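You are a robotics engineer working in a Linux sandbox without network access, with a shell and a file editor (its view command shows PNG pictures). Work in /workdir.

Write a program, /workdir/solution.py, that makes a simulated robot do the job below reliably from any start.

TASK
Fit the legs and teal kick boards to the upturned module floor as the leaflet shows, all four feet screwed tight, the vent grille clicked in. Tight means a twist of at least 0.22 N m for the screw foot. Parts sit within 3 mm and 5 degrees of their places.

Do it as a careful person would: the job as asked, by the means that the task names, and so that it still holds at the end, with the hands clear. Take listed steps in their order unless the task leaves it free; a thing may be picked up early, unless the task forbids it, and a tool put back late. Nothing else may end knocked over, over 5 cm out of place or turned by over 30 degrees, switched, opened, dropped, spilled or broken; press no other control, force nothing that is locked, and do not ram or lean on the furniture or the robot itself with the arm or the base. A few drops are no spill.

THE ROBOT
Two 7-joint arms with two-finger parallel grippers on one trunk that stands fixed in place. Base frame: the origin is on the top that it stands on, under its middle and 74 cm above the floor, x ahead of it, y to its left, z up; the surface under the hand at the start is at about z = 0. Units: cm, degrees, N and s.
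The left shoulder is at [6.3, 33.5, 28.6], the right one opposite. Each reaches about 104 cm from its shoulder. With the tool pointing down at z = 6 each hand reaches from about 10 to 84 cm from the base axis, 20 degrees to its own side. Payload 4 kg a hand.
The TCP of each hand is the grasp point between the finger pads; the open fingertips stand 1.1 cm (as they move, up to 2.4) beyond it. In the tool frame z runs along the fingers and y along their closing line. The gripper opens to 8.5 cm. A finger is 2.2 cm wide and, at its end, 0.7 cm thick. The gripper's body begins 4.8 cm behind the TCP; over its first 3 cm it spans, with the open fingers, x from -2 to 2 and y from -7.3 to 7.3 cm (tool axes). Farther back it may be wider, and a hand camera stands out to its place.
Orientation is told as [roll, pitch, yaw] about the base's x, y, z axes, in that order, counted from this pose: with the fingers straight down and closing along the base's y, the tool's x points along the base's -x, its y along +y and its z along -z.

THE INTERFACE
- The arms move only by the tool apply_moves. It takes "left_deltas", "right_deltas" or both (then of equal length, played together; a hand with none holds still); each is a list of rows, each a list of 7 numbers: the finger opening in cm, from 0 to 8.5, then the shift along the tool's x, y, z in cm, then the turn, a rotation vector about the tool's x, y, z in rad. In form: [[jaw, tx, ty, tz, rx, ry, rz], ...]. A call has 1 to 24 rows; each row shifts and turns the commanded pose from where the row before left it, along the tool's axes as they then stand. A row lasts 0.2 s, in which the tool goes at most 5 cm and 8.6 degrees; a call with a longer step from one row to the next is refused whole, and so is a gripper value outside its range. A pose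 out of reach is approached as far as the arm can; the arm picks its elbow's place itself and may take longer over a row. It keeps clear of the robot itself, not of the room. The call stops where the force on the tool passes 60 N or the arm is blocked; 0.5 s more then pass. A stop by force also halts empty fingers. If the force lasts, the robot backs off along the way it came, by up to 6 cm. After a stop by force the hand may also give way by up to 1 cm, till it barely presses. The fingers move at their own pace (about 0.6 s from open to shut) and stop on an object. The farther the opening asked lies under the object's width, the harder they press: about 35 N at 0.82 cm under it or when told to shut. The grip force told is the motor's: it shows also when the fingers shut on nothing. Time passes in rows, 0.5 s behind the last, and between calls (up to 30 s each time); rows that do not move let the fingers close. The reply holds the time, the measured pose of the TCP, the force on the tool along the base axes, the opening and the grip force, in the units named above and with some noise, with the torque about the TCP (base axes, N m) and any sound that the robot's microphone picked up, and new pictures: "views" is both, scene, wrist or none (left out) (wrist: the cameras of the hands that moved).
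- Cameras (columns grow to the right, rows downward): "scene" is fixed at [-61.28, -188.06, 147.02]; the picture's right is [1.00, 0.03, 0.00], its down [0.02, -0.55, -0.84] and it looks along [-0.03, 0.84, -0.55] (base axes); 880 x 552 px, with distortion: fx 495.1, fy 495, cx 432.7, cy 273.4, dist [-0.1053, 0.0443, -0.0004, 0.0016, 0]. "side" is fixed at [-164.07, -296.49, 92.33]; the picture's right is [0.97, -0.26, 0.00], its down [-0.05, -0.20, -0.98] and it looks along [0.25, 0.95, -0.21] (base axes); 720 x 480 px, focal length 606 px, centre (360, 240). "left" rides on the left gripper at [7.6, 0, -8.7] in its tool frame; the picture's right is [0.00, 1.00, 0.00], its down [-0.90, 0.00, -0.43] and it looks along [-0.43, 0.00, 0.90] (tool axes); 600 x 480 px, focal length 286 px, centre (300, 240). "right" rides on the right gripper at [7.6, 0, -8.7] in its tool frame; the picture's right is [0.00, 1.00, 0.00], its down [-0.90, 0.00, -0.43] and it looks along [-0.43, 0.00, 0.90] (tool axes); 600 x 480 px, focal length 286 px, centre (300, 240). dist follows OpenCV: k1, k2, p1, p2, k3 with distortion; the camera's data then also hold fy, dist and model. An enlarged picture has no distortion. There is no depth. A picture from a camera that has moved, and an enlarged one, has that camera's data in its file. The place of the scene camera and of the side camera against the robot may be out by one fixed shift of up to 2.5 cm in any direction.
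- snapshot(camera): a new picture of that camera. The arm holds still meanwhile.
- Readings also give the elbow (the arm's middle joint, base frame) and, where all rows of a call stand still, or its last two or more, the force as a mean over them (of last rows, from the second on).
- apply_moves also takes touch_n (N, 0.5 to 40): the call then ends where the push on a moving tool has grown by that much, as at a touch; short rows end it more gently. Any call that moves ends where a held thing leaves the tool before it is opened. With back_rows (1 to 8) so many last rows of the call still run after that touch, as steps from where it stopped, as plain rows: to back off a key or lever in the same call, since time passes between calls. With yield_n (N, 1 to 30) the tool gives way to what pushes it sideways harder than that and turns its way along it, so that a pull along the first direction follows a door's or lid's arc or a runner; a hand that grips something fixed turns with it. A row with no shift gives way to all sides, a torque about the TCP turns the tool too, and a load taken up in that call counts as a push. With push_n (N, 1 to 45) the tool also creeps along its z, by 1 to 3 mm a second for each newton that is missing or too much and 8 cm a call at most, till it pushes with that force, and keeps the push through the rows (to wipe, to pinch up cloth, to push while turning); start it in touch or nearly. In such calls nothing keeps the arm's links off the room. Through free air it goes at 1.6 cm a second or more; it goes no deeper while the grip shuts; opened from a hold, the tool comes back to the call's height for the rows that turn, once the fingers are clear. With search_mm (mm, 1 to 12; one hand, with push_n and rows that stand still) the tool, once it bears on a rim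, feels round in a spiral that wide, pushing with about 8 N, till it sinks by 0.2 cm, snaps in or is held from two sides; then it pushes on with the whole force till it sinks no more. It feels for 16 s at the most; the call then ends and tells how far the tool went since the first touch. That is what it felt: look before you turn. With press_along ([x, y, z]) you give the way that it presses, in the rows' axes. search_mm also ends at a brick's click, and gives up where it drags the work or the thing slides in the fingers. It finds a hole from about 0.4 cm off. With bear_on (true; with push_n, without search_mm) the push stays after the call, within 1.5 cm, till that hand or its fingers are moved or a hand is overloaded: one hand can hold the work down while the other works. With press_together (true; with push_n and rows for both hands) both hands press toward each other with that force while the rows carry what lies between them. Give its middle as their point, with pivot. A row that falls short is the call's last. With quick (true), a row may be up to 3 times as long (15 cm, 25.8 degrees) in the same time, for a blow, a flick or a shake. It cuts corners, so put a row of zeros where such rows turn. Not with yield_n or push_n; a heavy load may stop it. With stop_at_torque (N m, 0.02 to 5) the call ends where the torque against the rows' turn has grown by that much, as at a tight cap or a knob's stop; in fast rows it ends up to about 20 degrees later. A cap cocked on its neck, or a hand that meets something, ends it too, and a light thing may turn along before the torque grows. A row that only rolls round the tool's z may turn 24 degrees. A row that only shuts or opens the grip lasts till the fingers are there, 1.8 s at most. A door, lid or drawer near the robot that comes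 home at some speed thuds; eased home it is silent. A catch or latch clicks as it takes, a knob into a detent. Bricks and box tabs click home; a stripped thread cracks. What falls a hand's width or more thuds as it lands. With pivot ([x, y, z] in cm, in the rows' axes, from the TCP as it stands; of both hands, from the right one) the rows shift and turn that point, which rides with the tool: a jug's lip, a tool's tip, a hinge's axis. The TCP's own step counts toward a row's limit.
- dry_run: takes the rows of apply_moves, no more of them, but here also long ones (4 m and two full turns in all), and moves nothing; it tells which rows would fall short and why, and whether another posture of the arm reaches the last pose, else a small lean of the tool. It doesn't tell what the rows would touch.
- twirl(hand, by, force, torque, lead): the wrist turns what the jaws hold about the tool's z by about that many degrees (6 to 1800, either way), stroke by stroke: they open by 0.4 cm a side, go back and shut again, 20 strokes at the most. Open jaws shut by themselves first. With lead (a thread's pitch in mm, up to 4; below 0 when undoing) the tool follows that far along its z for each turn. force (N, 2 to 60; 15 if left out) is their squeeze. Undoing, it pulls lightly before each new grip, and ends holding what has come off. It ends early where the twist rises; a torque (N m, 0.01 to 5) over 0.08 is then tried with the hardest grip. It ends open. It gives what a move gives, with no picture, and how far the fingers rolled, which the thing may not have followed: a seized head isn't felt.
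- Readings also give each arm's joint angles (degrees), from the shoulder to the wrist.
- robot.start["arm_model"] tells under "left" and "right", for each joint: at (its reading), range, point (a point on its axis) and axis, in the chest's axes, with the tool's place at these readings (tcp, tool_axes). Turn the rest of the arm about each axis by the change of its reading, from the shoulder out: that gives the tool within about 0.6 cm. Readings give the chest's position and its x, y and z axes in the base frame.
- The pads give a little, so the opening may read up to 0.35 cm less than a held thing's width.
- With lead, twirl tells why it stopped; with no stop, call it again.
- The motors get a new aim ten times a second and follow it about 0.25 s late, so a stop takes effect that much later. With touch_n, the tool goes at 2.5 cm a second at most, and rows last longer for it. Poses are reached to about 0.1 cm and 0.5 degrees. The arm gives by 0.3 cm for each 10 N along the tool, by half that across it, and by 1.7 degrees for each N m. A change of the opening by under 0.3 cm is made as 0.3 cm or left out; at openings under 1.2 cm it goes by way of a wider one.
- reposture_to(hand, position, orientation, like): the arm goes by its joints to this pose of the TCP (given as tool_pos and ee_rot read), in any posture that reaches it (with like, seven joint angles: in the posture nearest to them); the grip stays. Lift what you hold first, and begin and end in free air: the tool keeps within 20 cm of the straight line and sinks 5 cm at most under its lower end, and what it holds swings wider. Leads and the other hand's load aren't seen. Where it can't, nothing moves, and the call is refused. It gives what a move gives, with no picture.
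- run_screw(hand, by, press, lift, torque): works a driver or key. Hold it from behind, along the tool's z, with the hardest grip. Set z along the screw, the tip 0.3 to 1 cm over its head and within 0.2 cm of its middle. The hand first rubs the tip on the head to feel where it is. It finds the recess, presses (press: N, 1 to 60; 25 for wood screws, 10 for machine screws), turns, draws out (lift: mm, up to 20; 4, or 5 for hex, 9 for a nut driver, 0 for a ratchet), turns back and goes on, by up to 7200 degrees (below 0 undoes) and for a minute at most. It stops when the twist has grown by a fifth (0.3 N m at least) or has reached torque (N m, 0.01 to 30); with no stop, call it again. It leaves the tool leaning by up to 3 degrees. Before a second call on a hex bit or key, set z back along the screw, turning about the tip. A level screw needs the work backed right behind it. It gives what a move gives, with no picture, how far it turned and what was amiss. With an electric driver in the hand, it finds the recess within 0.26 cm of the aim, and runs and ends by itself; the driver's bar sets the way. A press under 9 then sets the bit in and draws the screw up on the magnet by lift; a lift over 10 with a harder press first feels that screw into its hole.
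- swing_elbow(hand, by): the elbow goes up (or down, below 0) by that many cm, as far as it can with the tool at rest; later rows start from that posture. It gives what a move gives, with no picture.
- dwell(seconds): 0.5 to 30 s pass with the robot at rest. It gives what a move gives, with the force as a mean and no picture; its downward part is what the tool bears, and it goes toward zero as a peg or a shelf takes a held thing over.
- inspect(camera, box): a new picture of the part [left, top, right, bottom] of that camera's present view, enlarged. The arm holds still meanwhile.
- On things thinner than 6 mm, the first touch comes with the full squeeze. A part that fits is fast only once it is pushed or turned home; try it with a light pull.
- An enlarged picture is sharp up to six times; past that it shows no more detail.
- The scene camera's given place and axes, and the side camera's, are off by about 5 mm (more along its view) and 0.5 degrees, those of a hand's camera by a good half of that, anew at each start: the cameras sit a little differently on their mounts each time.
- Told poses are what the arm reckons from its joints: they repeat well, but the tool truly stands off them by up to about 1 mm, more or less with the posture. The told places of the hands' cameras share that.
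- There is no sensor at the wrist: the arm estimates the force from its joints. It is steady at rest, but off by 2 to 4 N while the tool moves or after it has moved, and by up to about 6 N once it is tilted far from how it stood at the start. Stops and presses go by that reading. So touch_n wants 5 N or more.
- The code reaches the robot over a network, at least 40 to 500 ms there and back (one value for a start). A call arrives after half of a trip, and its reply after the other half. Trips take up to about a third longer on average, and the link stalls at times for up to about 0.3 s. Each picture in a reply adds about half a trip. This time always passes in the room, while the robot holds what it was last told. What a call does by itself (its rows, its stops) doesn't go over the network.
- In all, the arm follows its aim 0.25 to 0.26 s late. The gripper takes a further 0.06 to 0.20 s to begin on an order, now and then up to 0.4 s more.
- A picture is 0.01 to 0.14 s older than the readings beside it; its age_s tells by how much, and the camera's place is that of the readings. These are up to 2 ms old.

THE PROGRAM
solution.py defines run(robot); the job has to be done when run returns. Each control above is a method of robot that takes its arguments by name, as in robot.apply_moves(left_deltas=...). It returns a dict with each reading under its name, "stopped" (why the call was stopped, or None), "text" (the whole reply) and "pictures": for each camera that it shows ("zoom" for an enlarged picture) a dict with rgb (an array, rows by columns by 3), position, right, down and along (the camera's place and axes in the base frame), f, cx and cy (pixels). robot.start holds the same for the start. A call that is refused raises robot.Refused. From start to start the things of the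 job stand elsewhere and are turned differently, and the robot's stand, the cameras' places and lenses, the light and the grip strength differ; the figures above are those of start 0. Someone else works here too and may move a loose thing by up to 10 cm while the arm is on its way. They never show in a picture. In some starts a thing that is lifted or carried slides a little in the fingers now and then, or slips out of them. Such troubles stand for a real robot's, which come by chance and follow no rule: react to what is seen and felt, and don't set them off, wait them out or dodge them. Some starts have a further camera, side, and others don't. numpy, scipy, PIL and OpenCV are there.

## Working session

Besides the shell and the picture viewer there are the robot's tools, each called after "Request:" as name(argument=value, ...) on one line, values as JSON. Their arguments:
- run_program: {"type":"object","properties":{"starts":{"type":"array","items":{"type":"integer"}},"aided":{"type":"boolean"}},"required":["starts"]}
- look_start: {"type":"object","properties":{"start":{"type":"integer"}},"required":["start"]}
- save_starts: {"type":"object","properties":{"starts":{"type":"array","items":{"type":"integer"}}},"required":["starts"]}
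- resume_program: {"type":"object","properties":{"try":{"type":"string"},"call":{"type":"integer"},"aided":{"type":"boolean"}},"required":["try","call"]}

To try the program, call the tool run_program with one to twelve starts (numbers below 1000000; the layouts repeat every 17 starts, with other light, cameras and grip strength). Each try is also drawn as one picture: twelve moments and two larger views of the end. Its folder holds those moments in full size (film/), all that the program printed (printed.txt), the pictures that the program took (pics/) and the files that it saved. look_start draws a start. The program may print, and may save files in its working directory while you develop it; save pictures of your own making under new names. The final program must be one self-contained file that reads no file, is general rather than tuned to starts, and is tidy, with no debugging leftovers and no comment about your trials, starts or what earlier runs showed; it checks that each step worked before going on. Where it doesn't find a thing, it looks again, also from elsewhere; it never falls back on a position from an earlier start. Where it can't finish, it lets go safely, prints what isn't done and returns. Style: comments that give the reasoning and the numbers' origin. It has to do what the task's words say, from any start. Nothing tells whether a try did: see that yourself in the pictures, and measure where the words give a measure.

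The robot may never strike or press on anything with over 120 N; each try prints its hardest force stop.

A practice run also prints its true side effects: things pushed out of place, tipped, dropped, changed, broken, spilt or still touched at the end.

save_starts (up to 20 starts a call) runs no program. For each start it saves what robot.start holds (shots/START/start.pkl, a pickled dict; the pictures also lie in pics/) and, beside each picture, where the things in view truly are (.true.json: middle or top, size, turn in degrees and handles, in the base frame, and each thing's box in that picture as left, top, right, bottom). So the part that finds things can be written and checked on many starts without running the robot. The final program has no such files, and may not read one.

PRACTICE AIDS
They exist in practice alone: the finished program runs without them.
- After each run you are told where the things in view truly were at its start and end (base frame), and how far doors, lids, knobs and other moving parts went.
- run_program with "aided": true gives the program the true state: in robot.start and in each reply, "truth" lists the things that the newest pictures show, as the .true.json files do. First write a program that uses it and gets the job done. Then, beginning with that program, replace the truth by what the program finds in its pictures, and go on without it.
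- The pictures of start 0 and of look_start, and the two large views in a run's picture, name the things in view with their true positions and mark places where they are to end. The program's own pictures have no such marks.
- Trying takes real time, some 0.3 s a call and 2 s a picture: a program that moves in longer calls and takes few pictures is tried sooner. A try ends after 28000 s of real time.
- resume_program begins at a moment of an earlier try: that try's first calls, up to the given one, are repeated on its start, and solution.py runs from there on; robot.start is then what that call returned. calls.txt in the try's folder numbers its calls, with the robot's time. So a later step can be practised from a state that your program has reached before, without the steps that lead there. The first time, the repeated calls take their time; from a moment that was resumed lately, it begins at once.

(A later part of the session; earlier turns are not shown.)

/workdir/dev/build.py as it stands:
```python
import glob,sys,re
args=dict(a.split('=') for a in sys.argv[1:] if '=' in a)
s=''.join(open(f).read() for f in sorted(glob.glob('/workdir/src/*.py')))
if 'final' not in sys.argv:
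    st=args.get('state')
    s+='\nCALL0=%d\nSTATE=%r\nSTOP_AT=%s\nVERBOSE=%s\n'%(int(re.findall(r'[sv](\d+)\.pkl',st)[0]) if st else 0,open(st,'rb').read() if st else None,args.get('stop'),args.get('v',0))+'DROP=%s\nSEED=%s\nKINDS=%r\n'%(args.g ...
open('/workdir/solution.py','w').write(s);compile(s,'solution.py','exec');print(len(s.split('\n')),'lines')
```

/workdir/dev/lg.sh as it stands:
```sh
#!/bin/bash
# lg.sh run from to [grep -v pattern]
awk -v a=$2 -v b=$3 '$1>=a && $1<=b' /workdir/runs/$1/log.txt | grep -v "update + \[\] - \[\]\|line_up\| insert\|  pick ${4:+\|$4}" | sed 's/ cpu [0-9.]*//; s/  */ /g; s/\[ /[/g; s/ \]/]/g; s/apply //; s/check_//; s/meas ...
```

```bash
cd /workdir && W=170 dev/lg.sh 034_start203 512 625 "floor\|twirl" | head -64
```

```text
513 1448s . r repos 0 {'position': [27.96, -53.1, 32.1], 'orientation': [0.1, 0.0, 47.5], 'like': [-42.49627288452444, -0.9076183880310964, 0.0, 104.90766291126364, 0.0, 
513 1448s travel r [28. -53.06 32.] [-42. -1. 105. -0. 76. 90.] [-40. -1. 2. 105. 0. 76. -90.]
515 1453s travel l [47.27 -4.84 8.82] [-35. 60. 53. -13. 86. 108.] [25. 63. -28. 53. 10. 85. 96.]
516 1454s confirm 0.70 [0.31 -0.16 -0.]
518 1458s . l 9 {'touch_n': 10.0} [45.18 -5.01 3.11] F [1.8 0.1 0.9] w 6.29 
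521 1461s hold m 0.48 d [-0.23 0.01 0.49] [-0.03 29.21 0.] at [44.48 -4.85 8.88]
521 1461s useful_place left
521 1461s choose [31. -28. 1.05] right grip [0. 0. 2.92] [0. 0. -1.] q [11. 30. 142. 0. 8. -4.]
521 1461s set_down left 
522 1468s travel l [32.3 -27.64 10.99] [-54. 68. 33. -27. 90. -66.] [53. 68. -6. 33. -22. 89. -68.]
523 1469s hold m 0.47 d [-0.04 -0. 0.01] [-0.08 0.21 0.04] at [30.99 -28.01 9.18]
524 1472s . l 13 {'touch_n': 12.0} [32.31 -27.61 4.98] F [1.7 -0.2 1.] w 4.2 
525 1475s . l 9 {'touch_n': 8.0} [32.37 -27.65 3.54] F [1.1 0.4 1.6] w 4.2 stopped in row 9 (left hand): the force on the tool changed by as much as was asked; the comman
526 1477s . l 3 {'touch_n': 8.0} [32.3 -27.64 3.54] F [2. -0.2 2.] w 4.2 stopped in row 3 (left hand): the force on the tool changed by as much as was asked; the commande
528 1479s choose [31. -28. 1.05] right grip [0. 0. 2.92] [0. 0. -1.] q [11. 30. 142. 0. 8. -4.]
530 1487s travel l [28. 42.94 32.] [24. -9. 112. 0. 77. -65.] [1. -10. 21. 113. 4. 77. -70.]
532 1494s travel r [31. -28. 8.92] [11. 18. 139. 0. 24. -4.] [-7. 20. -22. 138. 17. 25. -14.]
533 1494s confirm 0.15 [0.38 -0.37 0.]
533 1494s update + [('foot', [28.9, -28.2, 1.0], 1.0)] - []
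533 1494s PRINT Trying again: the foot is not where it was.
534 1497s travel r [30.92 -25.53 13.59] [25. 19. 123. -9. 51. -22.] [-1. 23. -34. 122. 22. 55. 6.]
537 1503s . r swing 0 {'by': 20} [25.8 -22.6 12.27] F [0.3 0.9 1.2] w 8.51 
537 1503s travel r [25.8 -22.56 12.29] [63. 20. 137. -35. 46. -26.] [43. 23. -25. 136. 43. 52. 16.]
540 1511s travel r [29.74 -31.51 13.59] [-14. 13. 134. 20. 42. 46.] [-2. 13. 14. 134. -23. 44. -42.]
541 1512s recognise foot [28.9 -28.2 1.] 3 (array([28.97, -28.2 , 1.05]), array([-0., -0., 1.]))
541 1512s choose [28.97 -28.2 1.05] left grip [0. 0. 2.92] [0. 0. -1.] q [-69. 62. 54. -0. 63. 6.]
542 1522s travel r [28. -53.06 32.] [-42. -1. 105. 0. 76. 46.] [-14. -2. 27. 106. 1. 76. -47.]
545 1529s travel l [28.97 -28.2 8.92] [-69. 58. 52. -0. 70. 5.] [63. 59. -16. 52. 15. 70. -2.]
546 1530s confirm 0.81 [-0.05 -0.01 -0.]
548 1534s . l 9 {'touch_n': 10.0} [28.96 -28.16 2.91] F [1.2 -0.1 1.1] w 6.29 
551 1537s hold m 0.57 d [0.02 0. -0.01] [-0.08 -0.49 -0.] at [28.95 -28.19 9.03]
552 1541s travel l [26.61 4.47 14.42] [-54. 19. 119. 1. 42. -54.] [53. 19. -1. 118. 1. 42. -55.]
553 1542s hold m 0.65 d [-0.03 0.01 0.03] [-0.06 0.23 -0.] at [26.67 4.51 12.5]
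557 1545s hold m 0.69 d [-0.02 0.03 0.03] [0.02 0.24 -0.] at [26.64 4.4 10.28]
561 1550s . l 5 {'touch_n': 8.0} [26.67 4.51 11.07] F [1.2 1.7 0.4] w 3.95 
562 1567s . l 2 {'push_n': 8.0, 'search_mm': 3} [26.64 4.56 11.04] F [0.9 2.1 9.1] w 3.95 the left tool went since the first touch: [-0.02, 0.07, -0.03]
563 1568s . l 1 {'touch_n': 8.0} [26.64 4.56 11.05] F [-0.1 1.3 1.5] w 3.95 stopped in row 1 (left hand): the force on the tool changed by as much as was asked; the comma
564 1569s hold m 0.65 d [-0.03 -0.01 -0.01] [0.01 0.21 -0.] at [26.57 4.53 9.14]
565 1574s . l 24 {'push_n': 6} [26.68 4.55 10.96] F [2.2 4. 4.2] w 3.95 
566 1576s tighten left foot
576 1775s in_place foot True [-0.03 0.02 -0.01 0.84]
576 1775s === fit_part foot
576 1775s choose [23.11 -43.81 1.05] right grip [-0.46 0. 3.13] [0.26 0. -0.97] q [-32. 33. 136. -1. 26. -1.]
577 1779s travel l [28. 43.05 32.] [24. -9. 112. -0. 77. 71.] [-34. -8. -8. 112. -1. 77. 74.]
579 1784s travel r [24.86 -44.82 8.93] [-32. 24. 131. -0. 41. -1.] [-18. 24. 18. 131. -9. 41. 13.]
580 1785s confirm 0.81 [0.03 -0.09 -0.]
582 1788s . r 9 {'touch_n': 10.0} [23.52 -44.18 3.12] F [0.7 -1.2 2.2] w 6.19 
585 1792s hold m 0.56 d [-0.1 0.02 0.05] [-0.11 0.42 0.03] at [23.01 -43.87 9.04]
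585 1792s useful_place right
585 1792s choose [31. -28. 1.05] left grip [0. 0. 2.92] [0. 0. -1.] q [-68. 63. 52. 0. 64. 7.]
585 1792s set_down right 
586 1796s travel r [31.56 -27.84 11.15] [12. 24. 123. -1. 49. -2.] [12. 24. -0. 123. 1. 49. 2.]
587 1796s hold m 0.63 d [-0.04 0.04 0.05] [0.05 -0.13 -0.02] at [30.87 -28.04 8.95]
588 1800s . r 12 {'touch_n': 12.0} [31.6 -27.79 5.14] F [0.3 -1. 2.3] w 4.24 
589 1802s . r 9 {'touch_n': 8.0} [31.67 -27.76 3.17] F [0.8 -0.7 1.9] w 4.24 
591 1804s choose [31. -28. 1.05] left grip [0. 0. 2.92] [0. 0. -1.] q [-68. 63. 52. 0. 64. 7.]
592 1808s travel r [28. -52.95 32.] [-42. -1. 105. 0. 76. -2.] [-18. -2. 24. 106. 1. 76. 1.]
595 1816s travel l [31. -28. 8.92] [-68. 59. 50. 0. 71. 7.] [59. 62. -25. 49. 23. 73. -3.]
596 1817s confirm 0.80 [0.13 0.14 0.]
598 1820s . l 9 {'touch_n': 10.0} [31.12 -27.88 2.8] F [0.6 0.4 1.1] w 6.33 
601 1824s hold m 0.48 d [-0.1 0.07 -0.02] [0.03 -0.23 -0.01] at [30.96 -27.85 8.98]
602 1828s travel l [26.68 -14.35 14.41] [-67. 36. 86. 0. 57. -67.] [60. 37. -11. 86. 8. 57. -73.]
603 1828s hold m 0.52 d [-0. -0.02 -0.01] [-0.02 0.16 0.] at [26.59 -14.36 12.59]
607 1832s hold m 0.62 d [0.11 -0.04 0.04] [0.01 -17.01 0.03] at [26.75 -14.35 10.24]
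```

```bash
cd /workdir && python dev/build.py && df -h /workdir | tail -1
```

```text
1887 lines
/dev/vda        252G  4.1G   78G   5% /
```

Request:
run_program(starts=[300,301,302,303,304,305,306,307,308,309,310,311])

```text
start 300: the program ran to its end; ended at 1468 s after 400 calls; force stops 0; side effects: none; picture: runs/035_start300/film.png
truly, at the start (base frame, cm): plinth leg middle [30.4, -28.4, 2.8], turned 64.0 degrees; plinth leg middle [37.7, -32.8, 2.8], turned 172.0 degrees; plinth leg middle [16.1, -34.0, 2.8], turned 120.0 degrees; plinth leg middle [58.0, -38.0, 2.8], turned -168.0 degrees; short kick board middle [34.5, 18.0, 3.4], turned 0.0 degrees; short kick board middle [34.5, 27.0, 3.4], turned 0.0 degrees; long kick board middle [41.7, 36.5, 2.9], turned -174.0 degrees; screw foot middle [47.1, -52.4, 1.1], turned -179.0 degrees; screw foot middle [48.2, -43.3, 1.1], turned 170.0 degrees; screw foot middle [15.2, -19.9, 1.1], turned 140.0 degrees; screw foot middle [35.7, -41.8, 1.1], turned -101.0 degrees; vent grille middle [22.6, -40.5, 0.9], turned 179.0 degrees; plinth leaflet middle [60.1, -2.7, 13.3], turned -92.0 degrees; module floor middle [32.5, -5.0, 4.3], turned -90.0 degrees
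truly, at the end (base frame, cm): plinth leg middle [26.7, -14.6, 4.6], turned 96.0 degrees; plinth leg middle [38.2, -14.6, 4.6], turned -156.0 degrees; plinth leg middle [38.2, 4.4, 4.6], turned -135.0 degrees; plinth leg middle [26.6, 4.4, 4.6], turned -108.0 degrees; short kick board middle [32.5, 5.8, 4.7], turned -180.0 degrees; short kick board middle [32.5, -16.1, 4.7], turned 0.0 degrees; long kick board middle [25.5, -5.2, 4.7], turned -90.0 degrees; screw foot middle [26.6, 4.4, 8.4], turned -22.0 degrees; screw foot middle [38.3, -14.6, 8.4], turned -180.0 degrees; screw foot middle [26.7, -14.6, 8.4], turned 165.0 degrees; screw foot middle [38.2, 4.4, 8.4], turned -44.0 degrees; vent grille middle [23.2, -5.2, 5.7], turned 90.0 degrees
[287] the foot has slid in the fingers.
[289] the foot has slid in the fingers.
[400] Done: legs, kick boards, feet and grille are fitted.

start 301: the program ran to its end; ended at 1512 s after 415 calls; force stops 0; side effects: none; picture: runs/035_start301/film.png
truly, at the start (base frame, cm): plinth leg middle [20.3, -26.4, 2.8], turned -76.0 degrees; plinth leg middle [15.7, -35.5, 2.8], turned 9.0 degrees; plinth leg middle [60.7, -33.0, 2.8], turned 97.0 degrees; plinth leg middle [33.1, -56.9, 2.8], turned 7.0 degrees; short kick board middle [34.5, 18.0, 3.4], turned 0.0 degrees; short kick board middle [34.5, 27.0, 3.4], turned 0.0 degrees; long kick board middle [22.6, 45.2, 2.9], turned -12.0 degrees; screw foot middle [33.3, -33.1, 1.1], turned 158.0 degrees; screw foot middle [23.9, -39.4, 1.1], turned -22.0 degrees; screw foot middle [41.1, -28.0, 1.1], turned 60.0 degrees; screw foot middle [25.8, -47.5, 1.1], turned -44.0 degrees; vent grille middle [45.6, -43.0, 0.9], turned -16.0 degrees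; plinth leaflet middle [58.0, -3.6, 13.3], turned -95.0 degrees; module floor middle [32.5, -5.0, 4.3], turned -90.0 degrees
truly, at the end (base frame, cm): plinth leg middle [38.3, 4.5, 4.6], turned -93.0 degrees; plinth leg middle [26.6, -14.5, 4.6], turned 67.0 degrees; plinth leg middle [38.2, -14.5, 4.6], turned 172.0 degrees; plinth leg middle [26.7, 4.5, 4.6], turned 46.0 degrees; short kick board middle [32.4, 5.9, 4.7], turned 179.0 degrees; short kick board middle [32.3, -15.9, 4.7], turned 0.0 degrees; long kick board middle [25.4, -5.1, 4.7], turned -90.0 degrees; screw foot middle [38.3, -14.5, 8.4], turned -180.0 degrees; screw foot middle [26.7, -14.5, 8.4], turned 39.0 degrees; screw foot middle [38.2, 4.5, 8.4], turned 99.0 degrees; screw foot middle [26.6, 4.5, 8.4], turned 35.0 degrees; vent grille middle [23.2, -5.1, 5.7], turned 90.0 degrees
[415] Done: legs, kick boards, feet and grille are fitted.

start 302: the program ran to its end; ended at 2005 s after 490 calls; force stops 0; side effects: none; picture: runs/035_start302/film.png
truly, at the start (base frame, cm): plinth leg middle [23.1, 4.7, 2.8], turned -65.0 degrees; plinth leg middle [39.4, 0.8, 2.8], turned -42.0 degrees; plinth leg middle [54.3, -5.1, 2.8], turned -106.0 degrees; short kick board middle [34.5, 48.0, 3.4], turned 0.0 degrees; short kick board middle [34.5, 57.0, 3.4], turned 0.0 degrees; long kick board middle [35.5, 65.8, 3.4], turned 0.0 degrees; screw foot middle [24.9, -4.0, 1.1], turned -3.0 degrees; screw foot middle [8.6, 10.4, 1.1], turned 73.0 degrees; screw foot middle [45.0, -8.9, 1.1], turned 116.0 degrees; vent grille middle [46.7, -19.2, 0.9], turned -116.0 degrees; module floor middle [32.5, 25.0, 4.3], turned -90.0 degrees; plinth leaflet middle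 [61.9, 21.8, 13.3], turned -88.0 degrees
truly, at the end (base frame, cm): plinth leg middle [38.3, 15.5, 4.6], turned -35.0 degrees; plinth leg middle [26.6, 15.5, 4.6], turned 44.0 degrees; short kick board middle [32.5, 35.9, 4.7], turned -180.0 degrees; short kick board middle [32.5, 14.0, 4.7], turned 0.0 degrees; long kick board middle [25.5, 25.1, 4.7], turned -90.0 degrees; screw foot middle [26.7, 15.5, 8.4], turned 17.0 degrees; screw foot middle [38.3, 34.5, 8.4], turned 80.0 degrees; screw foot middle [26.7, 34.5, 8.4], turned 152.0 degrees; screw foot middle [38.3, 15.5, 8.4], turned 95.0 degrees; vent grille middle [23.2, 25.1, 5.7], turned 90.0 degrees
[131] the short board slipped out of the fingers.
[168] no hand can get at the short board.
[178] the short board is not where it was.
[194] the short board slipped out of the fingers.
[473] the grille has slid in the fingers.
[490] Done: legs, kick boards, feet and grille are fitted.

start 303: the program ran to its end; ended at 1742 s after 487 calls; force stops 0; side effects: none; picture: runs/035_start303/film.png
truly, at the start (base frame, cm): plinth leg middle [36.8, -27.5, 2.8], turned -82.0 degrees; plinth leg middle [39.9, -36.1, 2.8], turned 152.0 degrees; plinth leg middle [15.9, -27.2, 2.8], turned -13.0 degrees; plinth leg middle [8.0, -13.1, 2.8], turned -99.0 degrees; short kick board middle [34.5, 18.0, 3.4], turned 0.0 degrees; short kick board middle [34.5, 27.0, 3.4], turned 0.0 degrees; long kick board middle [35.5, 35.8, 3.4], turned 0.0 degrees; screw foot middle [28.7, -39.9, 1.1], turned -117.0 degrees; screw foot middle [44.6, -23.7, 1.1], turned 133.0 degrees; screw foot middle [18.7, -41.2, 1.1], turned -79.0 degrees; screw foot middle [28.3, -29.8, 1.1], turned -105.0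 degrees; vent grille middle [33.7, -52.7, 0.9], turned -156.0 degrees; module floor middle [32.5, -5.0, 4.3], turned -90.0 degrees; plinth leaflet middle [62.4, -9.0, 13.3], turned -90.0 degrees
truly, at the end (base frame, cm): plinth leg middle [26.6, 4.6, 4.6], turned -38.0 degrees; plinth leg middle [38.3, -14.4, 4.6], turned -177.0 degrees; plinth leg middle [38.2, 4.6, 4.6], turned 63.0 degrees; plinth leg middle [26.7, -14.5, 4.6], turned -127.0 degrees; short kick board middle [32.3, 6.1, 4.7], turned -180.0 degrees; short kick board middle [32.4, -15.8, 4.7], turned 1.0 degrees; long kick board middle [25.5, -4.9, 4.7], turned -90.0 degrees; screw foot middle [26.7, -14.5, 8.4], turned -30.0 degrees; screw foot middle [38.2, 4.5, 8.4], turned -126.0 degrees; screw foot middle [26.6, 4.5, 8.4], turned 7.0 degrees; screw foot middle [38.3, -14.5, 8.4], turned -155.0 degrees; vent grille middle [23.2, -4.9, 5.7], turned 90.0 degrees
[209] the foot has slid in the fingers.
[299] the fingers missed the foot.
[304] the foot is not where it was.
[455] the grille did not go in.
[471] the grille did not go in.
[487] Done: legs, kick boards, feet and grille are fitted.

start 304: the program ran to its end; ended at 1686 s after 422 calls; force stops 0; side effects: none; picture: runs/035_start304/film.png
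truly, at the start (base frame, cm): plinth leg middle [36.5, -45.3, 2.8], turned 41.0 degrees; plinth leg middle [31.9, -54.2, 2.8], turned -54.0 degrees; plinth leg middle [35.9, -70.7, 2.8], turned -68.0 degrees; plinth leg middle [43.7, -54.6, 2.8], turned -90.0 degrees; short kick board middle [21.2, -0.4, 2.9], turned -112.0 degrees; short kick board middle [43.8, 0.9, 2.9], turned -96.0 degrees; long kick board middle [43.2, 15.3, 2.9], turned 177.0 degrees; screw foot middle [36.2, -61.7, 1.1], turned -108.0 degrees; screw foot middle [21.6, -53.1, 1.1], turned 177.0 degrees; screw foot middle [47.7, -37.6, 1.1], turned -31.0 degrees; screw foot middle [23.6, -62.0, 1.1], turned 157.0 degrees; vent grille middle [6.8, -54.9, 0.9], turned 84.0 degrees; plinth leaflet middle [62.4, -29.0, 13.3], turned -90.0 degrees; module floor middle [32.5, -25.0, 4.3], turned -90.0 degrees
truly, at the end (base frame, cm): plinth leg middle [38.3, -15.6, 4.6], turned 86.0 degrees; plinth leg middle [38.3, -34.6, 4.6], turned -10.0 degrees; plinth leg middle [26.7, -34.6, 4.6], turned -23.0 degrees; plinth leg middle [26.6, -15.6, 4.6], turned -16.0 degrees; short kick board middle [32.5, -14.1, 4.7], turned 180.0 degrees; short kick board middle [32.5, -36.0, 4.7], turned 0.0 degrees; long kick board middle [25.5, -25.1, 4.7], turned -90.0 degrees; screw foot middle [38.3, -34.5, 8.4], turned -176.0 degrees; screw foot middle [26.7, -34.5, 8.4], turned -27.0 degrees; screw foot middle [38.2, -15.5, 8.4], turned 155.0 degrees; screw foot middle [26.6, -15.5, 8.4], turned 180.0 degrees; vent grille middle [23.2, -25.1, 5.7], turned 90.0 degrees
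[400] the grille did not go in.
[422] Done: legs, kick boards, feet and grille are fitted.

start 305: the program ran to its end; ended at 1527 s after 406 calls; force stops 0; side effects: none; picture: runs/035_start305/film.png
truly, at the start (base frame, cm): plinth leg middle [11.3, -13.2, 2.8], turned -52.0 degrees; plinth leg middle [25.0, -24.5, 2.8], turned 114.0 degrees; plinth leg middle [48.9, -42.4, 2.8], turned 169.0 degrees; plinth leg middle [20.1, -32.0, 2.8], turned 103.0 degrees; short kick board middle [34.5, 18.0, 3.4], turned 0.0 degrees; short kick board middle [34.5, 27.0, 3.4], turned 0.0 degrees; long kick board middle [31.8, 47.1, 2.9], turned -24.0 degrees; screw foot middle [47.4, 2.3, 1.1], turned 146.0 degrees; screw foot middle [32.7, -39.3, 1.1], turned -18.0 degrees; screw foot middle [47.4, -10.8, 1.1], turned -134.0 degrees; screw foot middle [23.1, -43.8, 1.1], turned 8.0 degrees; vent grille middle [40.8, -37.1, 0.9], turned 71.0 degrees; plinth leaflet middle [62.4, -9.0, 13.3], turned -90.0 degrees; module floor middle [32.5, -5.0, 4.3], turned -90.0 degrees
truly, at the end (base frame, cm): plinth leg middle [26.6, -14.5, 4.6], turned -82.0 degrees; plinth leg middle [26.6, 4.5, 4.6], turned 145.0 degrees; plinth leg middle [38.2, -14.5, 4.6], turned -145.0 degrees; plinth leg middle [38.2, 4.5, 4.6], turned -151.0 degrees; short kick board middle [32.4, 5.9, 4.7], turned 180.0 degrees; short kick board middle [32.4, -15.8, 4.7], turned 0.0 degrees; long kick board middle [25.4, -5.0, 4.7], turned -90.0 degrees; screw foot middle [26.7, 4.5, 8.4], turned -134.0 degrees; screw foot middle [38.3, -14.5, 8.4], turned 19.0 degrees; screw foot middle [38.3, 4.5, 8.4], turned 94.0 degrees; screw foot middle [26.7, -14.5, 8.4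], turned 84.0 degrees; vent grille middle [23.1, -5.0, 5.7], turned 90.0 degrees
[406] Done: legs, kick boards, feet and grille are fitted.

start 306: the program ran to its end; ended at 1827 s after 473 calls; force stops 0; side effects: none; picture: runs/035_start306/film.png
truly, at the start (base frame, cm): plinth leg middle [14.7, -36.0, 2.8], turned 165.0 degrees; plinth leg middle [14.7, -45.3, 2.8], turned -38.0 degrees; plinth leg middle [57.4, -43.3, 2.8], turned -99.0 degrees; plinth leg middle [32.2, -26.2, 2.8], turned -107.0 degrees; short kick board middle [34.5, 18.0, 3.4], turned 0.0 degrees; short kick board middle [34.5, 27.0, 3.4], turned 0.0 degrees; long kick board middle [35.5, 35.8, 3.4], turned 0.0 degrees; screw foot middle [35.3, -37.6, 1.1], turned 139.0 degrees; screw foot middle [23.7, -40.9, 1.1], turned -39.0 degrees; screw foot middle [47.3, -10.5, 1.1], turned -102.0 degrees; vent grille middle [44.4, -33.1, 0.9], turned 115.0 degrees; plinth leaflet middle [61.9, -8.2, 13.3], turned -90.0 degrees; module floor middle [32.5, -5.0, 4.3], turned -90.0 degrees
truly, at the end (base frame, cm): plinth leg middle [38.3, 4.5, 4.6], turned 90.0 degrees; plinth leg middle [26.6, -14.5, 4.6], turned 68.0 degrees; plinth leg middle [38.3, -14.5, 4.6], turned -53.0 degrees; plinth leg middle [26.6, 4.5, 4.6], turned -61.0 degrees; short kick board middle [32.5, 5.8, 4.7], turned 180.0 degrees; short kick board middle [32.4, -15.9, 4.7], turned 0.0 degrees; long kick board middle [25.5, -4.9, 4.7], turned -90.0 degrees; screw foot middle [26.7, -14.5, 8.4], turned -166.0 degrees; screw foot middle [38.3, 4.5, 8.4], turned -165.0 degrees; screw foot middle [26.7, 4.5, 8.4], turned 47.0 degrees; screw foot middle [38.3, -14.5, 8.4], turned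 133.0 degrees; vent grille middle [23.2, -4.9, 5.7], turned -90.0 degrees
[416] the grille did not go in.
[432] the grille did not go in.
[434] the grille has slid in the fingers.
[473] Done: legs, kick boards, feet and grille are fitted.

start 307: the program ran to its end; ended at 1621 s after 403 calls; force stops 0; side effects: none; picture: runs/035_start307/film.png
truly, at the start (base frame, cm): plinth leg middle [29.6, -18.7, 2.8], turned -166.0 degrees; plinth leg middle [32.0, -27.2, 2.8], turned 24.0 degrees; plinth leg middle [25.5, -6.4, 2.8], turned 67.0 degrees; plinth leg middle [40.7, -3.8, 2.8], turned 172.0 degrees; short kick board middle [34.5, 38.0, 3.4], turned 0.0 degrees; short kick board middle [34.5, 47.0, 3.4], turned 0.0 degrees; long kick board middle [35.9, 63.8, 2.9], turned -167.0 degrees; screw foot middle [23.6, -34.9, 1.1], turned -135.0 degrees; screw foot middle [47.2, -21.1, 1.1], turned 2.0 degrees; screw foot middle [10.6, -19.5, 1.1], turned 35.0 degrees; vent grille middle [40.4, -18.1, 2.0], turned -82.0 degrees; module floor middle [32.5, 15.0, 4.3], turned -90.0 degrees; plinth leaflet middle [62.4, 9.3, 13.3], turned -90.0 degrees
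truly, at the end (base frame, cm): plinth leg middle [38.4, 5.5, 4.6], turned -156.0 degrees; plinth leg middle [26.8, 5.5, 4.6], turned 69.0 degrees; plinth leg middle [38.4, 24.5, 4.6], turned 82.0 degrees; plinth leg middle [26.7, 24.6, 4.6], turned -159.0 degrees; short kick board middle [32.6, 4.2, 4.7], turned 0.0 degrees; short kick board middle [32.6, 25.9, 4.7], turned 180.0 degrees; long kick board middle [25.6, 15.1, 4.7], turned -90.0 degrees; screw foot middle [26.7, 5.5, 8.4], turned -78.0 degrees; screw foot middle [38.3, 24.5, 8.4], turned 20.0 degrees; screw foot middle [38.3, 5.5, 8.4], turned 26.0 degrees; vent grille middle [23.3, 15.1, 5.7], turned -90.0 degrees
[41] the leg is not where it was.
[403] Done: legs, kick boards, feet and grille are fitted.

start 308: the program ran to its end; ended at 1644 s after 433 calls; force stops 0; side effects: none; picture: runs/035_start308/film.png
truly, at the start (base frame, cm): plinth leg middle [53.2, -17.6, 2.8], turned 1.0 degrees; plinth leg middle [26.8, 2.4, 2.8], turned 179.0 degrees; plinth leg middle [29.5, -15.1, 2.8], turned 139.0 degrees; plinth leg middle [41.7, 1.7, 2.8], turned -142.0 degrees; short kick board middle [34.5, 48.0, 3.4], turned 0.0 degrees; short kick board middle [34.5, 57.0, 3.4], turned 0.0 degrees; long kick board middle [35.5, 65.8, 3.4], turned 0.0 degrees; screw foot middle [47.7, 23.7, 1.1], turned 133.0 degrees; screw foot middle [11.5, 13.4, 1.1], turned 171.0 degrees; screw foot middle [49.0, 2.0, 1.1], turned -78.0 degrees; vent grille middle [47.9, -9.3, 0.9], turned 8.0 degrees; plinth leaflet middle [62.4, 21.0, 13.3], turned -90.0 degrees; module floor middle [32.5, 25.0, 4.3], turned -90.0 degrees
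truly, at the end (base frame, cm): plinth leg middle [38.2, 15.4, 4.6], turned 40.0 degrees; plinth leg middle [38.2, 34.5, 4.6], turned -116.0 degrees; plinth leg middle [26.6, 15.4, 4.6], turned 170.0 degrees; plinth leg middle [26.6, 34.4, 4.6], turned -97.0 degrees; short kick board middle [32.4, 14.0, 4.7], turned 0.0 degrees; short kick board middle [32.4, 35.8, 4.7], turned 180.0 degrees; long kick board middle [25.5, 24.9, 4.7], turned -90.0 degrees; screw foot middle [38.3, 15.5, 8.4], turned 173.0 degrees; screw foot middle [26.7, 15.5, 8.4], turned 44.0 degrees; screw foot middle [26.7, 34.5, 8.4], turned 75.0 degrees; screw foot middle [38.3, 34.5, 8.4], turned 126.0 degrees; vent grille middle [23.2, 24.9, 5.7], turned 90.0 degrees
[163] the short board slipped out of the fingers.
[348] the foot has slid in the fingers.
[352] the foot has slid in the fingers.
[413] the grille has slid in the fingers.
[433] Done: legs, kick boards, feet and grille are fitted.

start 309: the program ran to its end; ended at 1504 s after 395 calls; force stops 0; side effects: none; picture: runs/035_start309/film.png
truly, at the start (base frame, cm): plinth leg middle [14.0, -24.7, 2.8], turned 37.0 degrees; plinth leg middle [20.6, -50.4, 2.8], turned 33.0 degrees; plinth leg middle [4.7, -19.6, 2.8], turned 108.0 degrees; plinth leg middle [35.2, -23.8, 2.8], turned 110.0 degrees; short kick board middle [34.5, 18.0, 3.4], turned 0.0 degrees; short kick board middle [34.5, 27.0, 3.4], turned 0.0 degrees; long kick board middle [35.5, 35.8, 3.4], turned 0.0 degrees; screw foot middle [44.8, -30.9, 1.1], turned -16.0 degrees; screw foot middle [50.1, -47.8, 1.1], turned 84.0 degrees; screw foot middle [33.0, -38.3, 1.1], turned 36.0 degrees; vent grille middle [32.9, -51.2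, 0.9], turned 25.0 degrees; plinth leaflet middle [59.3, -9.3, 13.3], turned -91.0 degrees; module floor middle [32.5, -5.0, 4.3], turned -90.0 degrees
truly, at the end (base frame, cm): plinth leg middle [26.7, -14.5, 4.6], turned 36.0 degrees; plinth leg middle [26.6, 4.5, 4.6], turned 140.0 degrees; plinth leg middle [38.2, 4.6, 4.6], turned 160.0 degrees; plinth leg middle [38.2, -14.5, 4.6], turned 130.0 degrees; short kick board middle [32.4, 5.9, 4.7], turned 180.0 degrees; short kick board middle [32.5, -15.9, 4.7], turned 0.0 degrees; long kick board middle [25.5, -5.0, 4.7], turned -90.0 degrees; screw foot middle [38.2, 4.5, 8.4], turned 54.0 degrees; screw foot middle [38.3, -14.5, 8.4], turned 112.0 degrees; screw foot middle [26.7, -14.5, 8.4], turned -107.0 degrees; screw foot middle [26.6, 4.5, 8.4], turned 31.0 degrees; vent grille middle [23.2, -5.1, 5.7], turned 90.0 degrees
[42] the leg is not where it was.
[395] Done: legs, kick boards, feet and grille are fitted.

start 310: the program ran to its end; ended at 1506 s after 431 calls; force stops 0; side effects: none; picture: runs/035_start310/film.png
truly, at the start (base frame, cm): plinth leg middle [21.0, -49.5, 2.8], turned 56.0 degrees; plinth leg middle [26.5, -32.9, 2.8], turned 109.0 degrees; plinth leg middle [19.3, -41.2, 2.8], turned -47.0 degrees; plinth leg middle [36.4, -24.2, 2.8], turned -100.0 degrees; short kick board middle [34.5, 18.0, 3.4], turned 0.0 degrees; short kick board middle [34.5, 27.0, 3.4], turned 0.0 degrees; long kick board middle [42.9, 42.1, 2.9], turned -22.0 degrees; screw foot middle [44.3, -27.6, 1.1], turned 166.0 degrees; screw foot middle [37.5, -35.0, 1.1], turned 38.0 degrees; screw foot middle [46.5, -8.1, 1.1], turned -10.0 degrees; vent grille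 middle [33.0, -46.8, 0.9], turned 140.0 degrees; module floor middle [32.5, -5.0, 4.3], turned -90.0 degrees; plinth leaflet middle [62.7, -12.4, 13.3], turned -90.0 degrees
truly, at the end (base frame, cm): plinth leg middle [26.7, -14.5, 4.6], turned 147.0 degrees; plinth leg middle [26.6, 4.5, 4.6], turned 171.0 degrees; plinth leg middle [38.3, 4.5, 4.6], turned 88.0 degrees; plinth leg middle [38.4, -14.5, 4.6], turned -84.0 degrees; short kick board middle [32.4, 5.9, 4.7], turned 180.0 degrees; short kick board middle [32.6, -15.9, 4.7], turned 0.0 degrees; long kick board middle [25.5, -5.1, 4.7], turned -90.0 degrees; screw foot middle [38.3, -14.5, 8.4], turned 162.0 degrees; screw foot middle [26.7, -14.5, 8.4], turned -43.0 degrees; screw foot middle [38.3, 4.5, 8.4], turned 77.0 degrees; screw foot middle [26.7, 4.5, 8.4], turned -111.0 degrees; vent grille middle [23.2, -5.1, 5.7], turned 90.0 degrees
[286] the foot has slid in the fingers.
[288] the foot has slid in the fingers.
[294] the foot has slid in the fingers.
[296] the foot has slid in the fingers.
[325] the foot has slid in the fingers.
[431] Done: legs, kick boards, feet and grille are fitted.

start 311: the program ran to its end; ended at 1562 s after 422 calls; force stops 0; side effects: none; picture: runs/035_start311/film.png
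truly, at the start (base frame, cm): plinth leg middle [43.4, -30.3, 2.8], turned -93.0 degrees; plinth leg middle [17.3, -39.5, 2.8], turned 30.0 degrees; plinth leg middle [39.0, -39.1, 2.8], turned 76.0 degrees; plinth leg middle [34.8, -50.5, 2.8], turned 86.0 degrees; short kick board middle [34.5, 18.0, 3.4], turned 0.0 degrees; short kick board middle [34.5, 27.0, 3.4], turned 0.0 degrees; long kick board middle [27.9, 36.4, 2.9], turned 177.0 degrees; screw foot middle [53.4, -49.4, 1.1], turned 167.0 degrees; screw foot middle [12.3, -3.4, 1.1], turned -170.0 degrees; screw foot middle [36.9, -23.0, 1.1], turned 91.0 degrees; screw foot middle [47.2, -16.0, 1.1], turned 47.0 degrees; vent grille middle [6.1, -20.4, 0.9], turned 60.0 degrees; plinth leaflet middle [62.5, -9.1, 13.3], turned -91.0 degrees; module floor middle [32.5, -5.0, 4.3], turned -90.0 degrees
truly, at the end (base frame, cm): plinth leg middle [38.3, -14.5, 4.6], turned -64.0 degrees; plinth leg middle [26.7, -14.5, 4.6], turned 112.0 degrees; plinth leg middle [26.7, 4.5, 4.6], turned 152.0 degrees; plinth leg middle [38.3, 4.5, 4.6], turned 158.0 degrees; short kick board middle [32.6, 5.9, 4.7], turned 180.0 degrees; short kick board middle [32.5, -15.9, 4.7], turned 0.0 degrees; long kick board middle [25.5, -5.1, 4.7], turned -90.0 degrees; screw foot middle [38.3, -14.5, 8.4], turned 164.0 degrees; screw foot middle [26.6, 4.5, 8.4], turned 108.0 degrees; screw foot middle [38.2, 4.5, 8.4], turned 38.0 degrees; screw foot middle [26.7, -14.5, 8.4], turned -31.0 degrees; vent grille middle [23.2, -5.1, 5.7], turned 90.0 degrees
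[257] the foot has slid in the fingers.
[402] the grille has slid in the fingers.
[422] Done: legs, kick boards, feet and grille are fitted.
```

```bash
cd /workdir; W=210 dev/lg.sh 035_start303 425 490 "travel\|floor\|twirl" | head -60
```

```text
426 1637s hold m 0.85 d [-0.05 0.03 0.09] [-0.42 -0.64 -0.04] at [39.39 10.91 22.53]
428 1641s . l 9 {'touch_n': 10.0} [38.17 11.61 23.66] F [0. 0.1 -0.1] w 3.81 
433 1647s hold m 0.74 d [0.09 -0.02 -0.03] [0.06 0.05 0.1] at [39.5 10.98 22.49]
436 1658s . l swing 0 {'by': 20} [23.15 -3.95 14.22] F [-0.5 0.5 -0.2] w 1.8 
437 1659s hold m 0.73 d [-0.13 0.04 0.] [0.13 -1.16 -0.02] at [23.13 -4.72 12.56]
441 1663s hold m 0.73 d [-0.06 -0. 0.05] [0.11 -0.64 0.06] at [23.23 -4.75 10.16]
445 1668s hold m 0.76 d [-0.01 -0.01 0.03] [0.09 -0.23 0.02] at [23.11 -4.95 10.26]
449 1674s . l 19 {'touch_n': 8.0} [23.21 -4.25 10.19] F [0.1 1.2 -1.] w 1.8 stopped in row 11 (left hand): the force on the tool changed by as much as was asked; the commanded pose now l 
450 1675s . l 12 {'touch_n': 8.0} [23.2 -4.31 10.07] F [0.3 1.4 0.1] w 1.8 stopped in row 3 (left hand): the force on the tool changed by as much as was asked; the commanded pose now li 
451 1681s . l 2 {'push_n': 8.0, 'search_mm': 3} [23.23 -4.19 8.55] F [-0.2 1.6 1.5] w 1.8 stopped in row 2 (left hand): it sank and bears again, or is held from two sides; the commanded pose is now th the left 
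452 1682s . l 6 {'touch_n': 8.0} [23.22 -4.19 8.51] F [-0.2 2.1 2.2] w 1.8 stopped in row 3 (left hand): the force on the tool changed by as much as was asked; the commanded pose now li 
453 1684s . l 6 {'touch_n': 8.0} [23.24 -4.28 8.4] F [0.2 1.5 2.] w 1.8 stopped in row 4 (left hand): the force on the tool changed by as much as was asked; the commanded pose now li 
454 1685s hold m 0.79 d [-0.74 -0.01 -0.16] [-0.17 9.77 -0.07] at [23.23 -4.44 6.84]
455 1686s PRINT Trying again: the grille did not go in.
457 1689s hold m 0.72 d [-0.02 0.01 -0.01] [0.03 -0.04 -0.03] at [23.18 -4.96 12.62]
461 1693s hold m 0.69 d [-0.09 0.01 -0.03] [-0.13 -0.33 -0.05] at [23.18 -4.85 10.34]
465 1700s . l 19 {'touch_n': 8.0} [23.26 -5.3 10.1] F [0.5 1. 1.6] w 1.8 stopped in row 10 (left hand): the force on the tool changed by as much as was asked; the commanded pose now l 
466 1701s . l 12 {'touch_n': 8.0} [23.31 -5.3 9.85] F [-0.7 -0.2 0.8] w 1.8 stopped in row 5 (left hand): the force on the tool changed by as much as was asked; the commanded pose now li 
467 1708s . l 2 {'push_n': 8.0, 'search_mm': 3} [23.05 -4.9 8.17] F [1.7 2.9 3.] w 1.8 stopped in row 2 (left hand): it sank and bears again, or is held from two sides; the commanded pose is now th the left too
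468 1710s . l 5 {'touch_n': 8.0} [23.06 -4.95 8.17] F [0.8 2.8 2.5] w 1.8 stopped in row 4 (left hand): the force on the tool changed by as much as was asked; the commanded pose now li 
469 1711s . l 5 {'touch_n': 8.0} [23.06 -4.93 8.17] F [1.3 2.8 1.6] w 1.8 stopped in row 3 (left hand): the force on the tool changed by as much as was asked; the commanded pose now li 
470 1712s hold m 0.80 d [0.59 0. -0.55] [-0.21 19.12 -0.01] at [23.06 -5.29 7.16]
471 1713s PRINT Trying again: the grille did not go in.
473 1716s hold m 0.85 d [-0.08 -0.01 -0.12] [0.12 -1.35 -0.] at [23.25 -4.85 12.73]
477 1720s hold m 0.88 d [0.04 0.01 -0.02] [0.01 0.13 -0.06] at [23.18 -4.93 10.28]
481 1729s . l 19 {'touch_n': 8.0} [23.2 -4.84 6.73] F [-1. 0. 6.9] w 1.8 
482 1732s . l 14 {'touch_n': 20} [23.18 -4.87 6.61] F [-0.7 0.5 3.2] w 1.8 stopped in row 11 (left hand): the force on the tool changed by as much as was asked; the commanded pose now l heard: snap
483 1732s hold m 0.91 d [-0.08 -0.01 0.08] [0.04 -0.23 0.22] at [23.19 -4.74 5.65]
486 1736s in_place grille True [-0.02 0.02 -0.01 0.51]
487 1741s PRINT Done: legs, kick boards, feet and grille are fitted.
487 1741s END
```

```bash
cd /workdir && W=190 dev/lg.sh 035_start304 365 422 "travel\|floor\|twirl" | head -44;  W=190 dev/lg.sh 035_start306 385 473 "travel\|floor\|twirl" | head -70
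```

```text
366 1570s confirm 0.97 [-0.01 0.03 0.]
368 1574s . r 9 {'touch_n': 10.0} [6.38 -59.12 2.77] F [0.3 -0.6 0.4] w 5.89 
371 1578s hold m 0.87 d [-0.11 0.05 0.05] [-0.05 0.13 -0.08] at [6.8 -54.82 8.88]
371 1578s pass_over right 
373 1587s . r swing 0 {'by': 20} [36.14 -10.53 23.56] F [-1.7 -0.8 0.5] w 3.87 
377 1596s hold m 0.94 d [0.03 -0.01 -0.08] [0.39 0.07 -0.05] at [31.87 -8.94 22.66]
379 1600s . l 9 {'touch_n': 10.0} [31.15 -8.08 24.08] F [-0.7 -0.1 0.5] w 3.81 
384 1607s hold m 0.87 d [-0.14 0.01 -0.] [-0.05 0.12 0.12] at [31.85 -8.96 22.63]
387 1618s hold m 0.82 d [-0.05 0.05 0.02] [-0.02 0.56 -0.18] at [23.17 -25.08 12.48]
390 1622s hold m 0.78 d [0. -0. -0.] [-0.11 -0.07 -0.03] at [23.15 -25.17 10.25]
394 1629s . l 19 {'touch_n': 8.0} [23.1 -24.64 10.41] F [0.2 -0.1 -0.4] w 1.79 stopped in row 10 (left hand): the force on the tool changed by as much as was asked; the commanded pose now l 
395 1631s . l 13 {'touch_n': 8.0} [23.12 -24.61 10.12] F [1.1 -0.2 0.2] w 1.79 stopped in row 4 (left hand): the force on the tool changed by as much as was asked; the commanded pose now li 
396 1634s . l 2 {'push_n': 8.0, 'search_mm': 3} [23.07 -24.42 8.64] F [0.7 -0.9 0.1] w 1.79 stopped in row 2 (left hand): it sank and bears again, or is held from two sides; the commanded po
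397 1636s . l 6 {'touch_n': 8.0} [23.09 -24.44 8.6] F [0.5 -1. 0.7] w 1.79 stopped in row 4 (left hand): the force on the tool changed by as much as was asked; the commanded pose now li 
398 1638s . l 5 {'touch_n': 8.0} [23.08 -24.43 8.58] F [0.4 -0.1 -0.7] w 1.79 stopped in row 4 (left hand): the force on the tool changed by as much as was asked; the commanded pose now li 
399 1639s hold m 0.78 d [0.01 -0. 0.] [0.21 1.75 0.34] at [23.04 -25.03 6.88]
400 1641s PRINT Trying again: the grille did not go in.
402 1644s hold m 0.81 d [-0.15 0.01 0.03] [0.24 0.96 -0.04] at [23.05 -25.03 12.5]
406 1649s hold m 0.76 d [0.1 -0.01 -0.03] [-0.05 1.75 -0.21] at [23.09 -25.27 10.24]
410 1654s hold m 0.77 d [-0.01 0.01 -0.01] [-0.04 0.01 0.] at [23.07 -25.16 10.29]
414 1663s . l 19 {'touch_n': 8.0} [23.18 -24.67 7.47] F [0.7 -0.2 0.6] w 1.79 
415 1667s . l 14 {'touch_n': 20} [23.19 -24.74 7.35] F [-0.7 -0.2 1.6] w 1.79 stopped in row 13 (left hand): the force on the tool changed by as much as was asked; the commanded pose now l 
416 1671s . l 14 {'touch_n': 30} [23.2 -24.77 7.3] F [-1.7 6.8 22.3] w 1.79 
417 1675s . l 14 {'touch_n': 40} [23.19 -24.99 6.16] F [-2.3 6. 28.9] w 1.79 heard: snap
418 1676s hold m 0.70 d [-0.02 -0.08 -0.19] [-0.11 -0.2 0.36] at [23.22 -25.41 4.61]
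421 1681s in_place grille True [0.01 0.05 -0.26 2.13]
422 1686s PRINT Done: legs, kick boards, feet and grille are fitted.
422 1686s END
386 1608s hold m 0.98 d [0.01 -0.01 -0.03] [-0.16 -0.22 -0.09] at [44.39 -32.93 8.94]
386 1608s pass_over right 
391 1621s hold m 0.91 d [-0.02 -0.03 0.11] [-0.34 0.28 0.06] at [31.95 -8.93 22.6]
393 1625s . l 9 {'touch_n': 10.0} [31.05 -7.96 24.07] F [3.1 -0.3 0.1] w 3.8 
398 1632s hold m 0.84 d [0.18 -0.01 0.08] [-0.36 -0.04 0.14] at [32.07 -8.83 22.53]
401 1642s . l swing 0 {'by': 20} [23.03 -4.04 14.31] F [-0.5 -1. 2.1] w 1.79 
402 1644s hold m 0.86 d [-0.25 0.05 0.37] [0.09 -3.43 -0.19] at [23. -4.77 12.18]
406 1648s hold m 0.85 d [0.01 -0. -0.01] [0.03 0.12 0.04] at [23.17 -4.93 10.24]
410 1656s . l 19 {'touch_n': 8.0} [23.11 -4.14 10.47] F [1. -0.2 1.9] w 1.79 stopped in row 11 (left hand): the force on the tool changed by as much as was asked; the commanded pose now l 
411 1657s . l 11 {'touch_n': 8.0} [23.14 -4.11 10.27] F [-0.3 -0.5 0.5] w 1.79 stopped in row 4 (left hand): the force on the tool changed by as much as was asked; the commanded pose now li 
412 1662s . l 2 {'push_n': 8.0, 'search_mm': 3} [23.17 -3.9 9.16] F [1.5 -0.8 -0.2] w 1.79 stopped in row 2 (left hand): it sank and bears again, or is held from two sides; the commanded pos
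413 1664s . l 7 {'touch_n': 8.0} [23.17 -3.9 9.04] F [0.1 -1.2 1.4] w 1.79 stopped in row 3 (left hand): the force on the tool changed by as much as was asked; the commanded pose now li 
414 1665s . l 6 {'touch_n': 8.0} [23.17 -3.9 9.01] F [1.8 1.6 1.1] w 1.79 stopped in row 3 (left hand): the force on the tool changed by as much as was asked; the commanded pose now li 
415 1666s hold m 0.73 d [-0.04 -0.05 0.11] [0.08 0.84 -0.51] at [23.17 -5.05 6.96]
416 1668s PRINT Trying again: the grille did not go in.
418 1671s hold m 0.67 d [-0.04 0. 0.05] [0.01 0.15 -0.07] at [23.06 -4.98 12.51]
422 1676s hold m 0.73 d [-0.04 -0.01 0.02] [0.15 -0.14 -0.02] at [23.16 -4.95 10.23]
426 1684s . l 19 {'touch_n': 8.0} [23.19 -4.21 9.92] F [0.1 0.1 2.] w 1.79 stopped in row 14 (left hand): the force on the tool changed by as much as was asked; the commanded pose now l 
427 1685s . l 8 {'touch_n': 8.0} [23.21 -4.23 9.92] F [-0.4 0.4 1.4] w 1.79 stopped in row 3 (left hand): the force on the tool changed by as much as was asked; the commanded pose now li 
428 1690s . l 2 {'push_n': 8.0, 'search_mm': 3} [23.17 -4.07 8.69] F [0. 0. 1.4] w 1.79 stopped in row 2 (left hand): it sank and bears again, or is held from two sides; the commanded pose i
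429 1692s . l 4 {'touch_n': 8.0} [23.16 -4.03 8.58] F [0.6 0.2 2.1] w 1.79 stopped in row 4 (left hand): the force on the tool changed by as much as was asked; the commanded pose now li 
430 1694s . l 4 {'touch_n': 8.0} [23.18 -4.08 8.59] F [0.7 0.7 0.9] w 1.79 stopped in row 4 (left hand): the force on the tool changed by as much as was asked; the commanded pose now li 
431 1695s hold m 0.68 d [0.07 -0.03 0.04] [-0.11 0.78 -0.36] at [23.22 -5.22 6.41]
432 1697s PRINT Trying again: the grille did not go in.
432 1697s useful_place left
432 1697s choose None
432 1697s choose None
432 1697s choose None
432 1697s choose None
432 1697s choose None
432 1697s choose None
432 1697s choose None
432 1697s choose None
432 1697s choose None
432 1697s choose None
432 1697s choose None
432 1697s choose None
432 1697s choose [31. -32. 1.95] left grip [-3.7 0. 0.26] [0. 0. 1.] q [-69. 63. 52. -0. 65. -9.]
432 1697s set_down left 
434 1710s hold m 0.65 d [-0.59 0.05 -0.43] [0.23 16.19 1.02] at [30.69 -31.48 10.35]
434 1710s PRINT Trying again: the grille has slid in the fingers.
434 1710s useful_place left
434 1710s choose None
434 1710s choose None
434 1710s choose None
434 1710s choose None
434 1710s choose None
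434 1710s choose None
434 1710s choose None
434 1710s choose None
434 1710s choose None
434 1710s choose None
434 1710s choose None
434 1710s choose None
434 1710s choose [31. -32. 1.95] left grip [-3.7 0. 0.26] [0. 0. 1.] q [-72. 71. 33. 0. 76. 78.]
434 1710s set_down left 
436 1729s hold m 0.73 d [0.1 -0.01 0.01] [-0.22 -1.68 -0.09] at [31.1 -31.94 9.97]
437 1733s . l 13 {'touch_n': 12.0} [31.25 -31.86 5.9] F [-0.4 -0.6 0.9] w 1.79 
438 1735s . l 9 {'touch_n': 8.0} [31.21 -31.94 3.93] F [-1.7 -0.8 4.7] w 1.79 
449 1765s recognise grille [31. -32. 2.] 3 (array([31.81, -31.52, 1.95]), array([-0., -0., 1.]))
449 1765s choose [31.81 -31.52 1.95] right grip [0.36 0. 3.84] [-0.26 0. -0.97] q [10. 34. 127. -10. 33. -12.]
452 1784s confirm 0.86 [-0.06 -0.02 -0.]
454 1788s . r 9 {'touch_n': 10.0} [32.06 -31.35 3.84] F [-2. -1.1 -2.9] w 3.84 
457 1793s hold m 0.82 d [-0.06 -0.08 0.01] [0.07 -0.23 -0.47] at [31.67 -31.45 10.02]
459 1798s hold m 0.77 d [0.02 0.03 0.05] [-0. -0.48 0.3] at [23.21 -4.95 12.46]
462 1801s hold m 0.80 d [-0.02 -0.02 0.03] [-0.03 -0.1 0.31] at [23.14 -4.96 10.25]
466 1810s . r 19 {'touch_n': 8.0} [23.18 -4.64 7.67] F [-2.1 -4.7 -0.2] w 1.79 
467 1813s . r 14 {'touch_n': 20} [23.14 -4.63 7.68] F [-2.8 -2. -0.4] w 1.79 stopped in row 9 (right hand): the force on the tool changed by as much as was asked; the commanded pose now l 
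468 1816s . r 14 {'touch_n': 30} [23.14 -4.67 7.54] F [-3. 0.1 0.4] w 1.79 stopped in row 13 (right hand): the force on the tool changed by as much as was asked; the commanded pose now heard
469 1818s hold m 0.77 d [-0.03 0.02 0.02] [-0.22 -0.19 -0.27] at [23.13 -5.12 5.57]
```

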